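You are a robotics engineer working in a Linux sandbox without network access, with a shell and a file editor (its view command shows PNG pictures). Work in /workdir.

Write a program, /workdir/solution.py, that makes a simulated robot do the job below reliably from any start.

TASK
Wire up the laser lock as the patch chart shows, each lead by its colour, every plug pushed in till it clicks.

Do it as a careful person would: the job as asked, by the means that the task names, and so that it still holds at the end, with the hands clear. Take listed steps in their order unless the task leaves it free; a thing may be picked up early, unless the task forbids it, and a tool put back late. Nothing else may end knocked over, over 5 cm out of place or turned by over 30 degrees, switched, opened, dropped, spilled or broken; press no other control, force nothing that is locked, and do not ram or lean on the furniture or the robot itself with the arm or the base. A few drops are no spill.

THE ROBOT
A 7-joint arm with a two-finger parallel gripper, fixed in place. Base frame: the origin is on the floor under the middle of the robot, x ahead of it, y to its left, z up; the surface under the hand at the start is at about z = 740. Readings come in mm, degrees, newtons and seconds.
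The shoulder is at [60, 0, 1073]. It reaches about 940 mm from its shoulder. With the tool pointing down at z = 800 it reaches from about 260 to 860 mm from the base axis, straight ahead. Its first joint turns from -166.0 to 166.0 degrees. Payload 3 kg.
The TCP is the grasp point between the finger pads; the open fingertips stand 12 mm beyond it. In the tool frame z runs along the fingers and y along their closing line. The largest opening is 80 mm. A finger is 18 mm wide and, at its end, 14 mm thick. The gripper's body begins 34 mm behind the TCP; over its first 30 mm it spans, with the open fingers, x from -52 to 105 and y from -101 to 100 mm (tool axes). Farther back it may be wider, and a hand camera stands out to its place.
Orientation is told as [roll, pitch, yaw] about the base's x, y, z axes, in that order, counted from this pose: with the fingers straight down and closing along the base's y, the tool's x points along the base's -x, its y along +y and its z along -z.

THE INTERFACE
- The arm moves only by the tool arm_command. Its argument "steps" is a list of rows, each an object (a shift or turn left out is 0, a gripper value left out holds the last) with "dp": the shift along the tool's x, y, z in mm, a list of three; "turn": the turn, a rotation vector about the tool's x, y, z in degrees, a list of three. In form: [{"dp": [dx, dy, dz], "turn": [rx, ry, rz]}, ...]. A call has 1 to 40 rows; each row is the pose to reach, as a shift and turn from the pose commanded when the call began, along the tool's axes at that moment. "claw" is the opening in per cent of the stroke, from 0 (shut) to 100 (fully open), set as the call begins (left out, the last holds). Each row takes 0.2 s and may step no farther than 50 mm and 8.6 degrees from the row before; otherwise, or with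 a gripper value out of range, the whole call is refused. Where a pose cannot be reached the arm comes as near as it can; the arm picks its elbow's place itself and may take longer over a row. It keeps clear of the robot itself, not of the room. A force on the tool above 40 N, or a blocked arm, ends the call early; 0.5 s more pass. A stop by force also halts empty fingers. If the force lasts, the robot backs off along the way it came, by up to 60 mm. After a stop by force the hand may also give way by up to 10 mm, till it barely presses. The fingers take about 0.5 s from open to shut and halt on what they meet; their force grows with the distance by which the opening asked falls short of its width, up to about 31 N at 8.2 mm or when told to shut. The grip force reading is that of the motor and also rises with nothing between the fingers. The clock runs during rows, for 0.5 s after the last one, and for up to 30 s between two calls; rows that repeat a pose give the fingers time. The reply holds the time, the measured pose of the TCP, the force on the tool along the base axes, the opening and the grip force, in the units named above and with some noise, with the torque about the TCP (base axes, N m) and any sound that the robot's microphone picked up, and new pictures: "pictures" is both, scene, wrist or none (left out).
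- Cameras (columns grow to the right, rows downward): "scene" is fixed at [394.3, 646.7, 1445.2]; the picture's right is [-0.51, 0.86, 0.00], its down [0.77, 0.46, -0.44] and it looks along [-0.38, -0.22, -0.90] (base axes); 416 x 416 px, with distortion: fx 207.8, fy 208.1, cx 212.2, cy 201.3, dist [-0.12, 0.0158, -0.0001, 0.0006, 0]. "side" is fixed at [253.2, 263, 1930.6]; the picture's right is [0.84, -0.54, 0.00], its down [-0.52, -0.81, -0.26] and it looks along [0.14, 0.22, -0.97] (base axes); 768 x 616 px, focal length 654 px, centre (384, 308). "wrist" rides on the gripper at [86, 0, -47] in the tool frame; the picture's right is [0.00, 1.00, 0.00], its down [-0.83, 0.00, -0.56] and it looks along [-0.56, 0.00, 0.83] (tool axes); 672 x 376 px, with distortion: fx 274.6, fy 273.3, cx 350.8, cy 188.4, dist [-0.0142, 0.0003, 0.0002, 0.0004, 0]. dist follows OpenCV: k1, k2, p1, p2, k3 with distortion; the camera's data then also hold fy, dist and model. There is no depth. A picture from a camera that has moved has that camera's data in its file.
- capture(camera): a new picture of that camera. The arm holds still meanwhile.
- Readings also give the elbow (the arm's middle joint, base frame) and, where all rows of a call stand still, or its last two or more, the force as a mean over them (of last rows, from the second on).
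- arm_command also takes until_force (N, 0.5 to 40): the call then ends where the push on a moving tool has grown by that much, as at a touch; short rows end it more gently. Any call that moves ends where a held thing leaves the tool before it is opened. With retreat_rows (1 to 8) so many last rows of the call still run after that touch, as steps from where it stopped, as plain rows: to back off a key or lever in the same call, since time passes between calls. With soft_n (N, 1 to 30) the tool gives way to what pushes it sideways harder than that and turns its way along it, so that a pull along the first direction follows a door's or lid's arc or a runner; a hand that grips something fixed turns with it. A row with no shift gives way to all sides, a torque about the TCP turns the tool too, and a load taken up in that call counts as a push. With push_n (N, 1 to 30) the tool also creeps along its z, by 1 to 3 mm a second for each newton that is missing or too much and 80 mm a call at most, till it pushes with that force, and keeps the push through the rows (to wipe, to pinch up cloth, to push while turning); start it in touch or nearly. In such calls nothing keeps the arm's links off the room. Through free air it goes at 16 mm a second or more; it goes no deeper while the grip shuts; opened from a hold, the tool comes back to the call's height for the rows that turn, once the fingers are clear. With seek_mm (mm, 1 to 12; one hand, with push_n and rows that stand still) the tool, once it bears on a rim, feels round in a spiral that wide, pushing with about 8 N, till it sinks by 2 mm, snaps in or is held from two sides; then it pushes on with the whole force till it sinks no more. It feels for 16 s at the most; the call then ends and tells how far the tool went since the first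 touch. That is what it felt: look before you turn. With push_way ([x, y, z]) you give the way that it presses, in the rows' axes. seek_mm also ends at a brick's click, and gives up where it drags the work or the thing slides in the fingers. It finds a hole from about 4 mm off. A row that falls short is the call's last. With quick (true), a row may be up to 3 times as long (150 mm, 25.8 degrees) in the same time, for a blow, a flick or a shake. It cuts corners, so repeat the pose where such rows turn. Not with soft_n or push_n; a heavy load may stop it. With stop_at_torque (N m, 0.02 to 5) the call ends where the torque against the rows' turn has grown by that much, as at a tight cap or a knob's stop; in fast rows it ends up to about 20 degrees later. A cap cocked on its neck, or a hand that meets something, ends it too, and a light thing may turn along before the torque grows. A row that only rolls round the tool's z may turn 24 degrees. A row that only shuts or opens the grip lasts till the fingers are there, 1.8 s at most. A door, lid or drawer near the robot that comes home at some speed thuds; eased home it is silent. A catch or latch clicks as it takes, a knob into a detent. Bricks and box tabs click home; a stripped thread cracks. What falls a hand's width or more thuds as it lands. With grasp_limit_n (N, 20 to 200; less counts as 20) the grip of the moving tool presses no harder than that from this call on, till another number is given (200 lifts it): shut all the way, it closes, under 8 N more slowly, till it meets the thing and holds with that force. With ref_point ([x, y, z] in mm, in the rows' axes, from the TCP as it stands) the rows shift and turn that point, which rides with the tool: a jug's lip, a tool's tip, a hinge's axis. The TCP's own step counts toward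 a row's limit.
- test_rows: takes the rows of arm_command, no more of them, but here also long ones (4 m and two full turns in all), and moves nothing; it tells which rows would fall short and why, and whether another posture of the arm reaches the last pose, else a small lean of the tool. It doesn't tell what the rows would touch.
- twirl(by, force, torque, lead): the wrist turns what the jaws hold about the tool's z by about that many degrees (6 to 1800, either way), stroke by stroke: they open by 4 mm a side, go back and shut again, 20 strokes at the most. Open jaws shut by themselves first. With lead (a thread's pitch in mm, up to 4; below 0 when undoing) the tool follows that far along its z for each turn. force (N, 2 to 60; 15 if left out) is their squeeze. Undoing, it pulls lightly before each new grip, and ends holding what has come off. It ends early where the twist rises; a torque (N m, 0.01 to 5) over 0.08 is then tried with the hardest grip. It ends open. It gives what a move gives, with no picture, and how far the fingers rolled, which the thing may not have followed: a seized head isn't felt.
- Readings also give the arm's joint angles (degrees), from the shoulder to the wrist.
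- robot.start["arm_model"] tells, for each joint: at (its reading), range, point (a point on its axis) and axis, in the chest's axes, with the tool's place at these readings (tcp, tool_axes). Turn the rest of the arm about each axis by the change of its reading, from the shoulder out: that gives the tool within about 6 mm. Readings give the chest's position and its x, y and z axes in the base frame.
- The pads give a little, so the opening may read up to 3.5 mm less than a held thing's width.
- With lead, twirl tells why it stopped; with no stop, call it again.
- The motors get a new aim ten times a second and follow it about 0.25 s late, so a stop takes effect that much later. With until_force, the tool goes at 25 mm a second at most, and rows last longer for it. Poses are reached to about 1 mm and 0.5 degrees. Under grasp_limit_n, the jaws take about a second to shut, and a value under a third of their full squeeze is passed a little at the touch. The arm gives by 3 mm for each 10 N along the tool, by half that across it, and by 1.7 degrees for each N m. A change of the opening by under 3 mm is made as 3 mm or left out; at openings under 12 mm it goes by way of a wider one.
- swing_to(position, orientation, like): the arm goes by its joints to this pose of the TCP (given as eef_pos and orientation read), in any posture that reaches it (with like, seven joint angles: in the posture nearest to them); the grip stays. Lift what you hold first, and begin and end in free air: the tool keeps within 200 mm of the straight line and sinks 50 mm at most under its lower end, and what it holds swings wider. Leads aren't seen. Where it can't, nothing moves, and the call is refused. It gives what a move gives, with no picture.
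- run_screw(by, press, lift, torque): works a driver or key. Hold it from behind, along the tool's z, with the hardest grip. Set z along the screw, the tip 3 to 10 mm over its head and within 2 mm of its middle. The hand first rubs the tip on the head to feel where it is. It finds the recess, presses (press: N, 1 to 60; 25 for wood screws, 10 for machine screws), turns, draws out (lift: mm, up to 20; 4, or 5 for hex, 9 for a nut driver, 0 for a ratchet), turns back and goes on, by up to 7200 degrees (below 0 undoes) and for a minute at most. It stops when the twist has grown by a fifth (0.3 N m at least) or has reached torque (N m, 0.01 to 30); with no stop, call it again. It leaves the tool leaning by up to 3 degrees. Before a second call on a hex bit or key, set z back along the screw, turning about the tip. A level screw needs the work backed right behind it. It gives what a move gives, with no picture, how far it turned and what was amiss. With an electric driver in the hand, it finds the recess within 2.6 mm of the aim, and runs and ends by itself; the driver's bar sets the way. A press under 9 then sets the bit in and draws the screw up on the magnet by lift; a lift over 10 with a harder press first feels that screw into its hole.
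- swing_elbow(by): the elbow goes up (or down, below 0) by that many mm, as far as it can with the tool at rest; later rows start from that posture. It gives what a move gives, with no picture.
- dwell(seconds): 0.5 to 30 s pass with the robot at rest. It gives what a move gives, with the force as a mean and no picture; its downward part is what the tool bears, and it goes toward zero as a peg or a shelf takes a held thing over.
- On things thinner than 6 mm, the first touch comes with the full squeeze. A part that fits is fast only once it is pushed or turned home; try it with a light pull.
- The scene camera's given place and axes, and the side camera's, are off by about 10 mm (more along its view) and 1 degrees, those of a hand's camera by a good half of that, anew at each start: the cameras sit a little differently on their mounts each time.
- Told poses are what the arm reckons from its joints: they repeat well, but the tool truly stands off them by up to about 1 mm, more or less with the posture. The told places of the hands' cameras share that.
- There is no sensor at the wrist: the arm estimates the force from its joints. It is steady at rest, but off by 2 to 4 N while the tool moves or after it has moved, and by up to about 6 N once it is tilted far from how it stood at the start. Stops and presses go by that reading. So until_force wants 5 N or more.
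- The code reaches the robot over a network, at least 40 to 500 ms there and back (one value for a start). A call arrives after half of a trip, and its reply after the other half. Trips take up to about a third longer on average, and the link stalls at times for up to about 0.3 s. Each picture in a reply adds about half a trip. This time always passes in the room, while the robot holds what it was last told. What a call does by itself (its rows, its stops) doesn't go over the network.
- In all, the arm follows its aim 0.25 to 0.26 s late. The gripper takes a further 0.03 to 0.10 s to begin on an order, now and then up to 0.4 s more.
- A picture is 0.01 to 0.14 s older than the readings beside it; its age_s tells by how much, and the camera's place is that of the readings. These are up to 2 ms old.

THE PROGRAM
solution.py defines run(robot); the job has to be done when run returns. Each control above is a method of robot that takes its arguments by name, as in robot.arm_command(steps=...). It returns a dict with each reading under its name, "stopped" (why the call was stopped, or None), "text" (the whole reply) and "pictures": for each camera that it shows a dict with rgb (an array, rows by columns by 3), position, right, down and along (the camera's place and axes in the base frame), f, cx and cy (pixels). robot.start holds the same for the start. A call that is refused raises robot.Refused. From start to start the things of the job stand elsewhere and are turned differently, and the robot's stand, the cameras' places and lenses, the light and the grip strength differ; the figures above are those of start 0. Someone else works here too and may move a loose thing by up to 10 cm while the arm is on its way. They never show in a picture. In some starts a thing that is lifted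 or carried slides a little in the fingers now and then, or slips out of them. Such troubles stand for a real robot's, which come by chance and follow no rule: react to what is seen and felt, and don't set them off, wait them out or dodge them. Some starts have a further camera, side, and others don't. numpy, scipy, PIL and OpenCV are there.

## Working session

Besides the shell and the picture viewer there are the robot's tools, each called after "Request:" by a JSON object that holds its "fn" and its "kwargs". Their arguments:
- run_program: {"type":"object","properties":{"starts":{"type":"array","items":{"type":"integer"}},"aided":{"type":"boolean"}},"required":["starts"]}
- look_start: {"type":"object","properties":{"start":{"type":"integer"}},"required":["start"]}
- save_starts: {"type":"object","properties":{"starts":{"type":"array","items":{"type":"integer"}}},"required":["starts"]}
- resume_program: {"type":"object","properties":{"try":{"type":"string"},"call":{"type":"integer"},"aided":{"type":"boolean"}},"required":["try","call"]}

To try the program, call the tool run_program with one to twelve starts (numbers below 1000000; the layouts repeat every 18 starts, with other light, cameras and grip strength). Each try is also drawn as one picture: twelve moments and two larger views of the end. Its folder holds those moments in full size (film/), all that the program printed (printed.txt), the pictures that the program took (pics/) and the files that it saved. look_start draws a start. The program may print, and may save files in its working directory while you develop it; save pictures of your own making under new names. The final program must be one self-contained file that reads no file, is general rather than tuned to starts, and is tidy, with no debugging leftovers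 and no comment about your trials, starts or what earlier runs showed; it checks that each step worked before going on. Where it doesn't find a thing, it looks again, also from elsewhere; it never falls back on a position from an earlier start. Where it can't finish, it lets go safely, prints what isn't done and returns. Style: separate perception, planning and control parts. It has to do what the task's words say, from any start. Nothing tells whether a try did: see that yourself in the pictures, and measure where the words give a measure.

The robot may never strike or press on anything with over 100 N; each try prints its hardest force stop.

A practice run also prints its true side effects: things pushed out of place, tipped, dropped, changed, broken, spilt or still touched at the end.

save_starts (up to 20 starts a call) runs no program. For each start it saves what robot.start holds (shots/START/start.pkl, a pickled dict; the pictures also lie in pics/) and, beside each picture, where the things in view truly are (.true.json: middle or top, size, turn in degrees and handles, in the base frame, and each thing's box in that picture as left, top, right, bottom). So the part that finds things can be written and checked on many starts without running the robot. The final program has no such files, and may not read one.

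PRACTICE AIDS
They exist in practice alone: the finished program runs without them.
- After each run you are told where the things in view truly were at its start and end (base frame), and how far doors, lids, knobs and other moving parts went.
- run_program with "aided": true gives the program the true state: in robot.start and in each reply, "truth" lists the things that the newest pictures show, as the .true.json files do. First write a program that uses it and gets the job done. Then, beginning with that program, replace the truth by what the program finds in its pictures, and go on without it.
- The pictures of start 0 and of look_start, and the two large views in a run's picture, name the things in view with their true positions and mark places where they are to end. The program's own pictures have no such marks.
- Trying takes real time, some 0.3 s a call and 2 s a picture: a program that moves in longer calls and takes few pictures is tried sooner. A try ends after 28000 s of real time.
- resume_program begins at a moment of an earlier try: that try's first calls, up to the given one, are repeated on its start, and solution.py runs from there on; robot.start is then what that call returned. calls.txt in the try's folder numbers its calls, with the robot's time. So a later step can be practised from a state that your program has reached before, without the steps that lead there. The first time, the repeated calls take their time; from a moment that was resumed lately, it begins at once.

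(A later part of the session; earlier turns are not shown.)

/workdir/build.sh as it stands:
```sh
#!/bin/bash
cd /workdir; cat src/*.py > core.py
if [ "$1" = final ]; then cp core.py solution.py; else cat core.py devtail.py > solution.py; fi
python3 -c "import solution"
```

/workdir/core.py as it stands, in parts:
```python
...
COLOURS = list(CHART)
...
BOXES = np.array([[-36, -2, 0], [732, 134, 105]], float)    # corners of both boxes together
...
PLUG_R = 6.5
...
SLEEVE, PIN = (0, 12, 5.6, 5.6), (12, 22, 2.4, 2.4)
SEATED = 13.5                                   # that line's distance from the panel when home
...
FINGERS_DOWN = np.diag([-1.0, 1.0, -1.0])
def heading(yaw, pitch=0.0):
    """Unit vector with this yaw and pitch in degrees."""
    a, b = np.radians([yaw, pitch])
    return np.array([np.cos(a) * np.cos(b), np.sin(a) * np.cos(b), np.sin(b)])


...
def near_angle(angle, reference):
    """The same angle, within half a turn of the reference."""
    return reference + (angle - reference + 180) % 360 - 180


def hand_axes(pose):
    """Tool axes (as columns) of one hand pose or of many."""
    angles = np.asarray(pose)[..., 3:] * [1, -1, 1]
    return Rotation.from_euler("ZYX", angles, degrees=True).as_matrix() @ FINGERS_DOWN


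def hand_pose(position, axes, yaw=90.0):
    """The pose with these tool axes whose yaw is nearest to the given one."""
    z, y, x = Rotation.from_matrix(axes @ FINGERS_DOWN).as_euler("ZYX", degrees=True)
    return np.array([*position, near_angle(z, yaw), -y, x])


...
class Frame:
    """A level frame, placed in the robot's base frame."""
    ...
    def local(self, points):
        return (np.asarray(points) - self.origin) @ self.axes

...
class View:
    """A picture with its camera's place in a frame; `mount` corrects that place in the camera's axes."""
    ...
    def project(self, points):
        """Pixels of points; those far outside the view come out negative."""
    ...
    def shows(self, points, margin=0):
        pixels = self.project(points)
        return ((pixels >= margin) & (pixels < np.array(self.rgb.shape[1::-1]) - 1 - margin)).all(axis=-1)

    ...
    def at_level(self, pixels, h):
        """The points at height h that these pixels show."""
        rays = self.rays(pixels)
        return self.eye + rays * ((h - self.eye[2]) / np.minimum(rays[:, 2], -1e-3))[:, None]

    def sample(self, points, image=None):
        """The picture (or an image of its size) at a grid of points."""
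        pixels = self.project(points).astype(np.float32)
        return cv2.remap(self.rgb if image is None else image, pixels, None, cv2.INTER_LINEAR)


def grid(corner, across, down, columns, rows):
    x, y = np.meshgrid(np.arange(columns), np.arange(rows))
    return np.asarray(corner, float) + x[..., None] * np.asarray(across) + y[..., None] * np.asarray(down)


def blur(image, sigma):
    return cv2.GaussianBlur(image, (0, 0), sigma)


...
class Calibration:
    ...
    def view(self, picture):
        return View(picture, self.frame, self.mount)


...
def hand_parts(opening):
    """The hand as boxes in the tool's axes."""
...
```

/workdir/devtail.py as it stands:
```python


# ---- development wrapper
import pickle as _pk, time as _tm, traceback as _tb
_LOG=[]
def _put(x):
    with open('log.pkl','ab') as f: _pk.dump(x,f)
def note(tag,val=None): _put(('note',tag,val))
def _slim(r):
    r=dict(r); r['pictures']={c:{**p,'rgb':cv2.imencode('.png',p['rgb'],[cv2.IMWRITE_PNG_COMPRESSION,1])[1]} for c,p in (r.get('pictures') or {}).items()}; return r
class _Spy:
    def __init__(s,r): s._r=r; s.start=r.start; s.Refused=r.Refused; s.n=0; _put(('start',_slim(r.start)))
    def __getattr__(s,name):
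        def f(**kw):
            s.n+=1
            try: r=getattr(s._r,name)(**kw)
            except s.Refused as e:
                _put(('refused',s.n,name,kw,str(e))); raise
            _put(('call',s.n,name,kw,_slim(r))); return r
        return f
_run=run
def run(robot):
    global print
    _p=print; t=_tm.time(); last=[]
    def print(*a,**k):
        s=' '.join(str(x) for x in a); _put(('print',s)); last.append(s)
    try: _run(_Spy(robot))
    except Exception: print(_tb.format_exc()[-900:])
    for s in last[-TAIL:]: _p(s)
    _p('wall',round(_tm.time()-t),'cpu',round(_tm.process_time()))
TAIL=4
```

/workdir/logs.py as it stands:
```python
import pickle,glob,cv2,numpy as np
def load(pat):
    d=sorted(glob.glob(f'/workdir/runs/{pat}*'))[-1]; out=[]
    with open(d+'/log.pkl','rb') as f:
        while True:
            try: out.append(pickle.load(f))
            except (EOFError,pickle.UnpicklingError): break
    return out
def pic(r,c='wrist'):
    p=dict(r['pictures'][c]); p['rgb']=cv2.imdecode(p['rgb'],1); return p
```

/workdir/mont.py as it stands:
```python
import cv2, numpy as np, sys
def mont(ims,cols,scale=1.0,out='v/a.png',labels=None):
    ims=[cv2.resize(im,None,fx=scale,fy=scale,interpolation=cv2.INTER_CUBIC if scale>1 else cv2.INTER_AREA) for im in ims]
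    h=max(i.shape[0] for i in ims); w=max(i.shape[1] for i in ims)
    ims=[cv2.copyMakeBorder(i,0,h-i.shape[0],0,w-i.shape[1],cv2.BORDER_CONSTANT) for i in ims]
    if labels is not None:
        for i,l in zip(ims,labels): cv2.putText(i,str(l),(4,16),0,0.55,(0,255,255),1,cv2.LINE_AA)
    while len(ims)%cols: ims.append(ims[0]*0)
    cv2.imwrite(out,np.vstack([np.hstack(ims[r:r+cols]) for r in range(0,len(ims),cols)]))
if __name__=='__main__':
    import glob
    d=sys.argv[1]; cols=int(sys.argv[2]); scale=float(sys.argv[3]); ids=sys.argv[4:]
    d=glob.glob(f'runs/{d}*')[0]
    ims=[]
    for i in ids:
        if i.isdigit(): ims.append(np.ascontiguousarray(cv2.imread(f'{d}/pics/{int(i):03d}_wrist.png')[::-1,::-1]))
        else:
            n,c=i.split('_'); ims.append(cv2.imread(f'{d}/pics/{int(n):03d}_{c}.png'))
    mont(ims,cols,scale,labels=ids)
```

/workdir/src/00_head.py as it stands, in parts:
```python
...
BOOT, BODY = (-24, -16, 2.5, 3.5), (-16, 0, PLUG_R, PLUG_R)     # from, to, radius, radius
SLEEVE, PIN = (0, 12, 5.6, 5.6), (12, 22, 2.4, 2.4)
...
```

View /workdir/v/a.png

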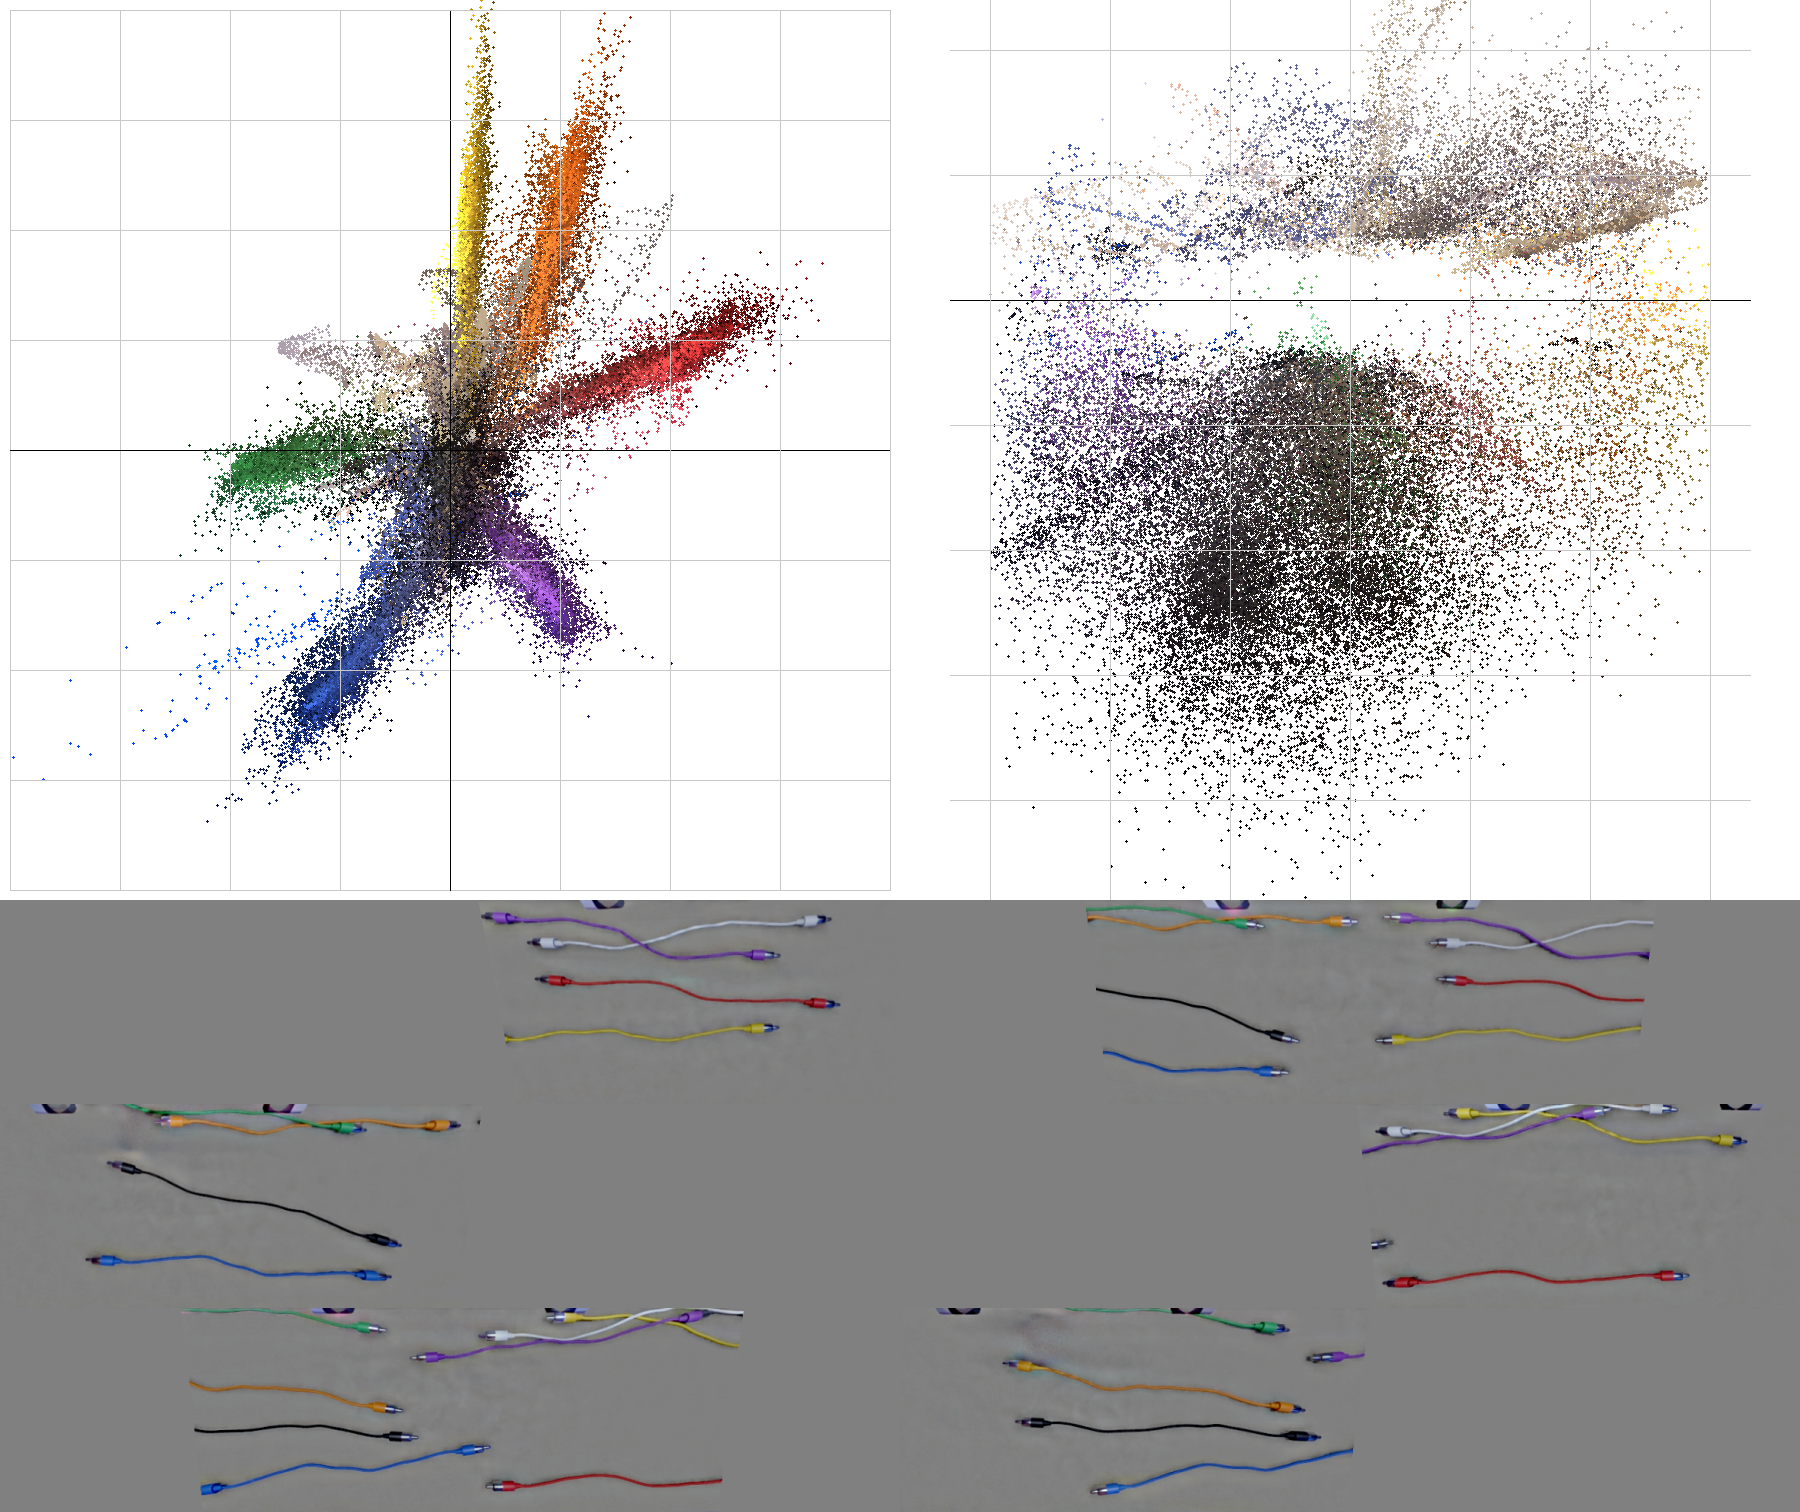

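```bash
cd /workdir/src && cat > 20_plugs.py <<'E'
# ======================================================================================
# Perception: plugs and cords
# ======================================================================================

Plug = namedtuple("Plug", "colour at yaw pitch quality")

TABLE = np.array([[-260, -290], [940, 70]], float)      # the part of the table that is searched
# Colours against the table: hue and strength of (red - green, yellow - blue) in logarithms, and the hue's leeway.
HUES = {"red": (22, 1.1, 20), "orange": (61, 1.1, 14), "yellow": (89, 1.05, 14),
        "green": (182, 0.8, 30), "blue": (242, 1.2, 24), "purple": (303, 0.85, 26)}


def ramp(values, low, high):
    return np.clip((values - low) / (high - low), 0, 1)


def colour_maps(contrast):
    """How much each pixel is of each lead's colour, and last of anything but table, from its log contrast."""
    red, green, blue = cv2.split(contrast)
    strength, hue = cv2.cartToPolar(red - green, (red + green) / 2 - blue, angleInDegrees=True)
    maps = {name: ramp(strength, 0.25 * full, 0.65 * full) * ramp(np.abs(near_angle(hue - own, 0)), leeway + 4, leeway - 4)
            for name, (own, full, leeway) in HUES.items()}
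    maps["white"] = ramp(blue, 0.1, 0.32) * ramp(np.minimum(red, green), -0.08, 0.06) * ramp(strength, 0.6, 0.45)
    maps["black"] = ramp(red + green + blue, -1.2, -2.5) * ramp(strength, 0.7, 0.5)
    return np.stack([maps[name] for name in COLOURS] + [ramp(np.linalg.norm(contrast, axis=2), 0.2, 0.55)])


def plug_probes():
    """Points on and round a plug that tell whether it is there.

    Each is: along the axis, across it, toward the camera, which way that last part counts
    (0 toward the camera, -1 and 1 so that it lies outermost to the rear or front), weight of
    the lead's colour, weight of anything but table.
    """
    probes = []
    for along, across, radius, side, own, other in (
            ((-14.5, -11, -8, -5, -1.5), (0, 2.8, 5.4), PLUG_R, 0, 1.0, 0),     # body
            ((-14.5,), (3, 5.2), PLUG_R, -1, 1.0, 0),
            ((-14, -10, -6, -2), (7.7, 9.3), 0, 0, -0.8, 0),                    # beside it
            ((-17.5, -19.5), (5, 6.2), PLUG_R, -1, -0.8, 0),                    # behind it
            ((-18, -21, -24, -27), (0, 1.3), 0, 0, 0.6, 0),                     # boot
            ((-23, -27), (4.6,), PLUG_R, -1, -0.4, 0),
            ((1.5, 4), (0, 2.5, 4.6), 6, 0, -0.8, 0),                           # sleeve
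            ((2.5, 6.5, 10.5), (0, 4.2), SLEEVE[2], 1, 0, 0.5),
            ((3, 6.5, 10), (7.5,), 0, 0, 0, -0.3),
            ((14, 17, 20.5), (0, 1.2), 0, 0, 0, 0.4),                           # pin
            ((15, 18, 21), (4.6,), SLEEVE[2], 1, 0, -0.35),
            ((25, 28), (0, 1.5), 3, 1, -0.3, -0.3)):
        probes += [[s, y, np.sqrt(max(radius ** 2 - y ** 2, 0)), side, own, other]
                   for s in along for y in {*across, *(-y for y in across)}]
    return np.array(probes)


PROBES = plug_probes()


def plug_balls(at, yaw, pitch=0.0):
    """A plug as a row of balls: middle and radius."""
    along, radius = np.array([[-21, -12, -8, -4, 3, 8, 14, 20], [3.2, 6.8, 6.5, 6.5, 5.8, 5.8, 2.5, 2.5]])
    return np.c_[at + along[:, None] * heading(yaw, pitch), radius]


def seated_plug(socket):
    return socket - [0, SEATED, 0]


class TableView:
    """A hand camera's picture of the table, as maps of the leads' colours."""

    CELL = 2.0

    def __init__(self, view, hand, opening, filled_sockets):
        self.view = view
        columns, rows = ((TABLE[1] - TABLE[0]) / self.CELL).astype(int)
        self.floor = grid([*TABLE[0], 3], [self.CELL, 0, 0], [0, self.CELL, 0], columns, rows)
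        hidden = self._hidden_pixels(hand, opening, filled_sockets)
        self.seen = view.shows(self.floor, 1) & (view.sample(self.floor, hidden) == 0) & ~self._behind_boxes()

        # Unseen cells are made half black and half white, which leaves a median as it is.
        top = view.sample(self.floor)
        top[~self.seen] = (np.indices(self.seen.shape).sum(axis=0) % 2 * 255)[~self.seen, None]
        self.ground = np.log(cv2.medianBlur(top, 27) + np.float32(4))
        tint = self.ground - self.ground.mean(axis=2, keepdims=True)
        middle = self.seen & (np.abs(self.floor[..., 1] + 130) < 125)
        self.tint = np.median(tint[middle], axis=0) if middle.any() else np.zeros(3)
        self.seen &= np.linalg.norm(tint - self.tint, axis=2) < 0.5

        height, width = hidden.shape
        coarse = grid([1.5, 1.5], [4, 0], [0, 4], width // 4, height // 4)
        cells = (view.at_level(coarse, 3)[:, :2] - TABLE[0]) / self.CELL
        cells = cv2.resize(cells.reshape(coarse.shape).astype(np.float32), (width, height))
        ground = cv2.remap(self.ground, cells, None, cv2.INTER_LINEAR)
        self.usable = cv2.remap(cv2.dilate(self.seen.astype(np.uint8), np.ones((3, 3))), cells, None, cv2.INTER_NEAREST)
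        self.usable = (self.usable > 0) & (hidden == 0)
        self.maps = colour_maps(np.log(blur(view.rgb.astype(np.float32), 0.6) + 4) - ground) * self.usable

    def _hidden_pixels(self, hand, opening, filled_sockets):
        """The fingers and the plugs that are already in."""
        hidden = np.zeros(self.view.rgb.shape[:2], np.uint8)
        corners = np.array(np.meshgrid(*[[0, 1]] * 3)).reshape(3, -1).T
        solids = [hand[:3] + (low - 1 + corners * (high - low + 2)) @ hand_axes(hand).T
                  for low, high in hand_parts(opening)[6:]]
        solids += [socket + [-8, -34, -8] + corners * [16, 34, 16] for socket in filled_sockets]
        for solid in solids:
            pixels = self.view.project(solid)
            pixels = pixels[(pixels != -100).any(axis=1)]
            if len(pixels) > 2:
                cv2.fillConvexPoly(hidden, cv2.convexHull(pixels.astype(np.int32)), 255)
        return hidden

    def _behind_boxes(self):
        bounds = (BOXES[:, None, None] - self.view.eye) / (self.floor - self.view.eye + 1e-9)
        enters, leaves = bounds.min(axis=0).max(axis=-1), bounds.max(axis=0).min(axis=-1)
        return (enters < leaves) & (enters < 1) & (leaves > 0)

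    def top_map(self, colour):
        """One colour's map on the grid of the table."""
        return self.view.sample(self.floor, self.maps[COLOURS.index(colour)]) * self.seen

    def candidates(self, colour):
        """Places where a colour is thicker than a cord."""
        thick = blur(self.top_map(colour), 4 / self.CELL)
        peaks = (thick == cv2.dilate(thick, np.ones((9, 9)))) & (thick > 0.45)
        spots = self.floor[peaks][np.argsort(-thick[peaks])[:6]]
        return self.view.at_level(self.view.project(spots), PLUG_R) if len(spots) else spots

    def match(self, colour, poses):
        return plug_match(self.view, self.maps, colour, poses)


def plug_match(view, maps, colour, poses):
    """How well (at best about 1) plugs at these [u, v, h, yaw, pitch] agree with a view's colour maps."""
    axis = heading(poses[:, 3], poses[:, 4]).T
    to_eye = view.eye - poses[:, :3]
    ahead = (to_eye * axis).sum(axis=1, keepdims=True)
    facing = to_eye - ahead * axis
    facing /= np.linalg.norm(facing, axis=1, keepdims=True)
    along, across, out, side, own, other = PROBES.T
    out = out * np.where(side == 0, 1, -side * np.sign(ahead))
    points = (poses[:, None, :3] + along[:, None] * axis[:, None] + out[..., None] * facing[:, None]
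              + across[:, None] * np.cross(axis, facing)[:, None])
    if colour in ("white", "black"):            # the metal mirrors both
        own = np.where((along > 0) & (along < 12), 0.3 * own, own)
    score = view.sample(points, maps[COLOURS.index(colour)]) @ own + view.sample(points, maps[-1]) @ other
    return score / (np.maximum(own, 0).sum() + np.maximum(other, 0).sum())


def climb(score, start, steps, rounds=7):
    """Climb a score, which takes rows of values, on ever finer grids; a step of 0 holds a value."""
    moves = np.unique(np.array(np.meshgrid(*[(-step, 0, step) for step in steps])).reshape(len(steps), -1).T, axis=0)
    best, scale = np.array(start, float), 1.0
    for _ in range(rounds):
        scores = score(best + scale * moves)
        best, scale = best + scale * moves[scores.argmax()], scale * 0.68
    return best, scores.max()


def find_plugs(table_view, colour):
    """The plugs of one colour that lie in a view."""
    plugs = []
    for spot in table_view.candidates(colour):
        starts = np.array([[*(spot + ahead * heading(yaw)), yaw, 0] for yaw in range(0, 360, 15) for ahead in (4, 8, 12)])
        scores = table_view.match(colour, starts)
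        first = starts[scores.argmax()]
        second = starts[np.where(np.abs(near_angle(starts[:, 3] - first[3], 0)) > 80, scores, -1).argmax()]
        pose, quality = max((climb(lambda poses: table_view.match(colour, poses), start, (2, 2, 0, 7, 0))
                             for start in (first, second)), key=lambda fit: fit[1])
        ends = pose[:3] + np.outer([-24, 20], heading(pose[3]))
        if quality > 0.42 and table_view.view.shows(ends).all():
            plugs.append(Plug(colour, pose[:3], pose[3], 0.0, quality))
    return plugs


def distinct(plugs):
    """The best of several sightings of each plug, and at most two plugs of a colour."""
    kept = []
    for plug in sorted(plugs, key=lambda plug: -plug.quality):
        apart = all(np.linalg.norm(plug.at - other.at) > (28 if other.colour == plug.colour else 12) for other in kept)
        if apart and sum(other.colour == plug.colour for other in kept) < 2:
            kept.append(plug)
    return kept


def measure_plug(table_views, plug):
    """A plug's place, height and pitch from close views at different angles."""
    def score(poses):
        lying = ((poses[:, 2] - PLUG_R) / 3) ** 2 + (poses[:, 4] / 6) ** 2
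        return np.mean([view.match(plug.colour, poses) for view in table_views], axis=0) - 0.02 * np.log1p(lying)

    rays = (plug.at - table_views[0].view.eye) / (plug.at - table_views[0].view.eye)[2]
    pose, _ = max((climb(score, [*(plug.at + rays * rise), plug.yaw, 0], (1, 1, 0.8, 3, 3), 9) for rise in (0, 3.5, 8)),
                  key=lambda fit: fit[1])
    quality = min(view.match(plug.colour, pose[None])[0] for view in table_views)
    return Plug(plug.colour, pose[:3], pose[3], pose[4], quality)


E
cd ..; ./build.sh; cat > data.py <<'E'
from core import *
from logs import *
def shots(pat,tag):
    L=load(pat); o,y,m,S=[e[2] for e in L if e[0]=='note' and e[1]=='cal'][0]; F=Frame(o,y); out=[]; on=False
    for e in L:
        if e[0]=='note': on=e[1]==tag
        if e[0]=='call' and 'eef_pos' in e[4]: r=e[4]
        if on and e[0]=='call' and 'wrist' in e[4]['pictures']:
            v=View(pic(e[4]),F,m); v.truth=[(t['name'].split()[0],F.local(t['centre']),t['yaw']-y) for t in e[4].get('truth',[]) if t['name'].endswith('plug')]; out.append(v)
            v.hand=hand_pose(F.local(r['eef_pos']),F.axes.T@Rotation.from_euler('xyz',r['orientation'],degrees=True).as_matrix()@FINGERS_DOWN); v.opening=r['width']; v.n=e[1]
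    return out
def gam(im): return np.ascontiguousarray((255*(im[...,::-1]/255.)**0.8).astype(np.uint8))
E
cat > t12.py <<'E'
from data import *
import time,collections
np.set_printoptions(precision=2,suppress=True,linewidth=200)
for tag in ('survey','close'):
 E=collections.defaultdict(list); Q=collections.defaultdict(list); T=[0,0]
 for st in (112,116,120,122,124,125):
    allp=[]
    for v in shots(f'010_start{st}',tag):
        t=time.time(); tv=TableView(v,v.hand,v.opening,[]); T[0]+=time.time()-t;t=time.time()
        ps=[p for c in COLOURS for p in find_plugs(tv,c)]; allp+=ps; T[1]+=time.time()-t
        for p in ps:
            if tag=='close' and np.linalg.norm(p.at-v.eye)>230: continue
            m=[t for t in v.truth if t[0]==p.colour and np.linalg.norm(t[1]-p.at)<25]
            Q[p.colour].append(p.quality)
            if m:
                d=p.at-m[0][1]; E[p.colour].append([d@heading(p.yaw),d@heading(p.yaw+90),(p.yaw-m[0][2])%180-90])
    if tag=='survey':
        D=distinct(allp); print(st,len(D),min(p.quality for p in D).round(2),[(p.colour,p.at[:2].round().tolist(),round(p.quality,2)) for p in allp if not any(q.colour==p.colour and np.linalg.norm(q.at-p.at)<8 and abs(near_angle(q.yaw-p.yaw,0))<20 for q in D)])
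        print('    ',[(p.colour[:2],int(p.at[0]),int(-p.at[1]),int(near_angle(p.yaw,90))) for p in D if p.at[1]>-70])
 print(tag,T)
 for c in COLOURS: print(c,len(Q[c]),np.percentile(Q[c],[0,20,50]) if Q[c] else '',*( (np.mean(E[c],0),np.std(E[c],0),np.abs(E[c]).max(0)) if E[c] else ()))
E
python3 t12.py
```

```text
112 16 0.78 [('white', [634.0, -42.0], np.float64(0.45)), ('black', [567.0, -276.0], np.float64(0.62)), ('black', [587.0, -276.0], np.float64(0.59)), ('black', [596.0, -279.0], np.float64(0.52)), ('black', [533.0, -274.0], np.float64(0.56)), ('black', [641.0, -276.0], np.float64(0.48)), ('white', [424.0, -265.0], np.float64(0.57)), ('black', [295.0, -279.0], np.float64(0.46)), ('white', [-254.0, 37.0], np.float64(0.47)), ('black', [-22.0, -281.0], np.float64(0.48)), ('black', [-169.0, -224.0], np.float64(0.54)), ('black', [26.0, -267.0], np.float64(0.45)), ('black', [-133.0, -23.0], np.float64(0.44))]
     [('or', -140, 22, 178), ('or', 214, 20, 1), ('pu', 317, 11, 159), ('gr', -57, 0, 166), ('wh', 751, 30, 2)]
116 16 0.62 [('green', [391.0, -267.0], np.float64(0.57)), ('green', [400.0, -264.0], np.float64(0.6)), ('white', [394.0, -262.0], np.float64(0.56)), ('white', [436.0, -265.0], np.float64(0.44)), ('black', [400.0, -239.0], np.float64(0.48)), ('black', [41.0, -87.0], np.float64(0.44)), ('black', [57.0, -142.0], np.float64(0.45)), ('green', [357.0, -31.0], np.float64(0.63)), ('white', [-124.0, -266.0], np.float64(0.56)), ('black', [44.0, -284.0], np.float64(0.56))]
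     [('gr', 386, 20, 5), ('ye', 815, 13, 15)]
120 16 0.56 [('blue', [552.0, -276.0], np.float64(0.44)), ('black', [561.0, -279.0], np.float64(0.76)), ('black', [506.0, -275.0], np.float64(0.64)), ('black', [472.0, -273.0], np.float64(0.58)), ('black', [452.0, -275.0], np.float64(0.64)), ('black', [579.0, -279.0], np.float64(0.58)), ('white', [-254.0, 24.0], np.float64(0.55))]
     [('pu', 402, 25, 174), ('or', 328, 30, 0), ('gr', 207, 34, -5), ('wh', 463, 58, 179), ('or', -26, 24, 176), ('wh', 817, 29, 5), ('gr', -139, -7, 176)]
122 16 0.81 [('black', [412.0, -237.0], np.float64(0.43)), ('yellow', [581.0, -13.0], np.float64(0.42)), ('white', [-255.0, 21.0], np.float64(0.44)), ('black', [-110.0, 18.0], np.float64(0.44))]
     [('gr', 237, 28, -6), ('ye', 837, 50, -6), ('ye', 484, 15, 180), ('pu', 308, 66, 183), ('gr', -116, -18, 172), ('pu', 662, 11, 12), ('wh', 397, 38, 182), ('wh', 748, 8, -3)]
124 16 0.75 [('white', [632.0, -17.0], np.float64(0.45)), ('white', [581.0, -14.0], np.float64(0.44)), ('blue', [724.0, -277.0], np.float64(0.5)), ('blue', [277.0, -279.0], np.float64(0.66)), ('blue', [301.0, -281.0], np.float64(0.6)), ('blue', [584.0, -277.0], np.float64(0.57)), ('blue', [493.0, -278.0], np.float64(0.54)), ('blue', [415.0, -272.0], np.float64(0.52)), ('purple', [228.0, -279.0], np.float64(0.74)), ('black', [269.0, -276.0], np.float64(0.72)), ('white', [-249.0, 18.0], np.float64(0.43)), ('blue', [220.0, -277.0], np.float64(0.56)), ('blue', [30.0, -279.0], np.float64(0.57)), ('blue', [117.0, -274.0], np.float64(0.5)), ('purple', [-25.0, -279.0], np.float64(0.53)), ('purple', [-62.0, -274.0], np.float64(0.56)), ('black', [20.0, -275.0], np.float64(0.8)), ('black', [-20.0, -275.0], np.float64(0.69)), ('black', [-59.0, -275.0], np.float64(0.51))]
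     [('pu', 449, 24, 174), ('gr', -120, 68, 177), ('pu', 804, 67, -7), ('gr', 231, 43, 17), ('or', 296, 29, 0), ('wh', 671, 10, -3), ('or', -54, 40, 187)]
125 16 0.79 [('black', [578.0, -288.0], np.float64(0.45)), ('black', [644.0, -283.0], np.float64(0.45)), ('white', [-250.0, 24.0], np.float64(0.47)), ('black', [61.0, -271.0], np.float64(0.57)), ('black', [-132.0, -220.0], np.float64(0.45))]
     [('or', 23, 45, 171), ('ye', 370, 38, 180), ('gr', 268, 14, -2), ('gr', -86, -15, 172), ('ye', 726, 37, 2)]
survey [1.3083808422088623, 2.8578062057495117]
red 15 [0.88 0.89 0.92] [ 1.98 -0.1  -0.77] [0.91 0.72 1.76] [4.49 2.04 3.55]
yellow 16 [0.42 0.84 0.9 ] [ 1.5  -0.1  -2.25] [1.02 0.82 2.78] [3.48 1.63 9.85]
green 22 [0.56 0.71 0.86] [ 1.53 -0.3   0.55] [1.77 0.71 3.19] [5.   1.65 9.31]
white 30 [0.43 0.46 0.77] [ 2.24 -0.28 -0.16] [1.25 0.77 3.23] [ 5.78  2.34 10.63]
blue 27 [0.44 0.56 0.85] [2.04 0.17 0.26] [0.64 0.62 1.66] [3.1  1.58 3.45]
purple 23 [0.53 0.81 0.88]
orange 20 [0.75 0.83 0.88]
black 46 [0.43 0.46 0.63]
close [2.7454288005828857, 6.921068906784058]
red 7 [0.46 0.5  0.61] [-1.18 -1.97 -3.06] [6.93 2.51 5.63] [13.04  6.29 12.19]
yellow 2 [0.76 0.77 0.77] [ 3.35  0.42 -0.67] [0.16 0.03 0.32] [3.51 0.45 0.99]
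green 10 [0.42 0.48 0.68] [2.66 1.6  3.82] [5.02 3.7  8.02] [12.25 10.01 17.89]
white 17 [0.43 0.46 0.51] [ 3.95 -3.4  -1.01] [7.55 3.63 9.59] [13.59 10.15 17.08]
blue 12 [0.43 0.46 0.85] [ 1.13 -0.23 -0.93] [2.79 3.11 4.76] [ 6.42  8.47 13.48]
purple 11 [0.47 0.86 0.9 ]
orange 12 [0.45 0.63 0.91]
black 50 [0.42 0.45 0.5 ]
```

```bash
cd /workdir && python3 - <<'E'
s=open('src/20_plugs.py').read()
old=s[s.index("        # Unseen cells"):s.index("        height, width = hidden.shape")]
new='''        top = view.sample(self.floor)
        self.seen &= self._table_top(np.log(blur(top.astype(np.float32), 1) + 4))
        # Unseen cells are made half black and half white, which leaves a median as it is.
        top[~self.seen] = (np.indices(self.seen.shape).sum(axis=0) % 2 * 255)[~self.seen, None]
        self.ground = np.log(cv2.medianBlur(top, 27) + np.float32(4))

'''
s=s.replace(old,new)
s=s.replace('''    def top_map(''','''    def _table_top(self, top):
        """The cells within the outline of all that has the table's tint."""
        middle = self.seen & (np.abs(self.floor[..., 1] + 130) < 125)
        outline = np.zeros(self.seen.shape, np.uint8)
        if middle.any():
            contrast = top - np.median(top[middle], axis=0)
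            light = contrast.mean(axis=2)
            alike = self.seen & (light > -1.1) & (np.linalg.norm(contrast - light[..., None], axis=2) < 0.2)
            alike = cv2.morphologyEx(alike.astype(np.uint8), cv2.MORPH_OPEN, np.ones((7, 7)))
            count, labels = cv2.connectedComponents(alike)
            inner = np.isin(labels, labels[middle & (labels > 0)])
            if inner.any():
                cv2.fillConvexPoly(outline, cv2.convexHull(cv2.findNonZero(inner.astype(np.uint8))), 1)
        inside = (np.abs(self.floor[..., 0] - 340) < 570) & (self.floor[..., 1] > -250)
        return (cv2.erode(outline, np.ones((5, 5))) > 0) | inside

    def top_map(''').replace("count, labels","_, labels")
s=s.replace('''cv2.remap(cv2.dilate(self.seen.astype(np.uint8), np.ones((3, 3))), cells, None, cv2.INTER_NEAREST)
        self.usable = (self.usable > 0) & (hidden == 0)''','''(cv2.remap(self.seen.astype(np.uint8), cells, None, cv2.INTER_NEAREST) > 0) & (hidden == 0)''')
open('src/20_plugs.py','w').write(s)
E
./build.sh; cat >> data.py <<'E'
def draw(im,v,p,col=(0,255,0),s=1,off=(0,0)):
    e=heading(p.yaw,p.pitch); w=v.eye-p.at; w=w-e*(w@e); w/=np.linalg.norm(w); n=np.cross(e,w); t=np.linspace(0,2*np.pi,20)[:,None]
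    for a,b,r0,r1 in (BOOT,BODY,SLEEVE,PIN):
        P=np.vstack([p.at+a*e+r0*(np.cos(t)*n+np.sin(t)*w),p.at+b*e+r1*(np.cos(t)*n+np.sin(t)*w)])
        cv2.polylines(im,[cv2.convexHull((((v.project(P)-off+0.5)*s-0.5)*16).astype(np.int32))],True,col,1,cv2.LINE_AA,4)
def overlay(tv,ps):
    v=tv.view; im=gam(v.rgb); im[~tv.usable]//=2
    for p in ps: draw(im,v,p)
    im=np.ascontiguousarray(im[::-1,::-1])
    for p in ps:
        x,y=v.project(p.at); cv2.putText(im,f'{p.colour[:3]}{p.quality*100:.0f}',(int(672-x-20),int(376-y-14)),0,0.45,(0,255,255),1,cv2.LINE_AA)
    return im
E
python3 t12.py | grep -v '^   ' | head -15; python3 -c "
from data import *
from mont import mont
ims=[]
for st in (112,124):
    for v in shots(f'010_start{st}','close')[:6]:
        tv=TableView(v,v.hand,v.opening,[]); ims.append(overlay(tv,[p for c in COLOURS for p in find_plugs(tv,c)]))
mont(ims,3,0.95)"
```

```text
112 16 0.77 [('white', [634.0, -42.0], np.float64(0.45)), ('black', [-169.0, -224.0], np.float64(0.54)), ('black', [-133.0, -23.0], np.float64(0.44))]
116 16 0.62 [('black', [400.0, -239.0], np.float64(0.48)), ('black', [41.0, -87.0], np.float64(0.44)), ('black', [57.0, -142.0], np.float64(0.45))]
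120 16 0.53 []
122 16 0.81 [('yellow', [651.0, -20.0], np.float64(0.44)), ('black', [412.0, -237.0], np.float64(0.43)), ('yellow', [581.0, -13.0], np.float64(0.42)), ('black', [-110.0, 17.0], np.float64(0.44))]
124 16 0.68 [('white', [622.0, -10.0], np.float64(0.47)), ('white', [581.0, -14.0], np.float64(0.44))]
125 16 0.79 [('black', [-132.0, -220.0], np.float64(0.45))]
survey [1.2687714099884033, 2.138115406036377]
red 15 [0.88 0.89 0.92] [ 1.99 -0.1  -0.8 ] [0.9  0.74 1.79] [4.49 2.13 3.55]
yellow 17 [0.42 0.83 0.89] [ 1.26 -0.13 -2.28] [1.7  0.84 2.78] [4.3  1.63 9.85]
green 19 [0.53 0.78 0.87] [ 1.35 -0.33  0.54] [2.47 0.77 3.23] [8.43 1.65 9.31]
white 21 [0.44 0.68 0.79] [ 2.27 -0.16  0.09] [1.13 0.65 2.72] [5.78 1.2  7.61]
blue 17 [0.83 0.85 0.89] [2.04 0.17 0.24] [0.64 0.62 1.67] [3.1  1.58 3.45]
purple 20 [0.75 0.83 0.89]
orange 20 [0.75 0.83 0.88]
black 25 [0.43 0.45 0.81]
```

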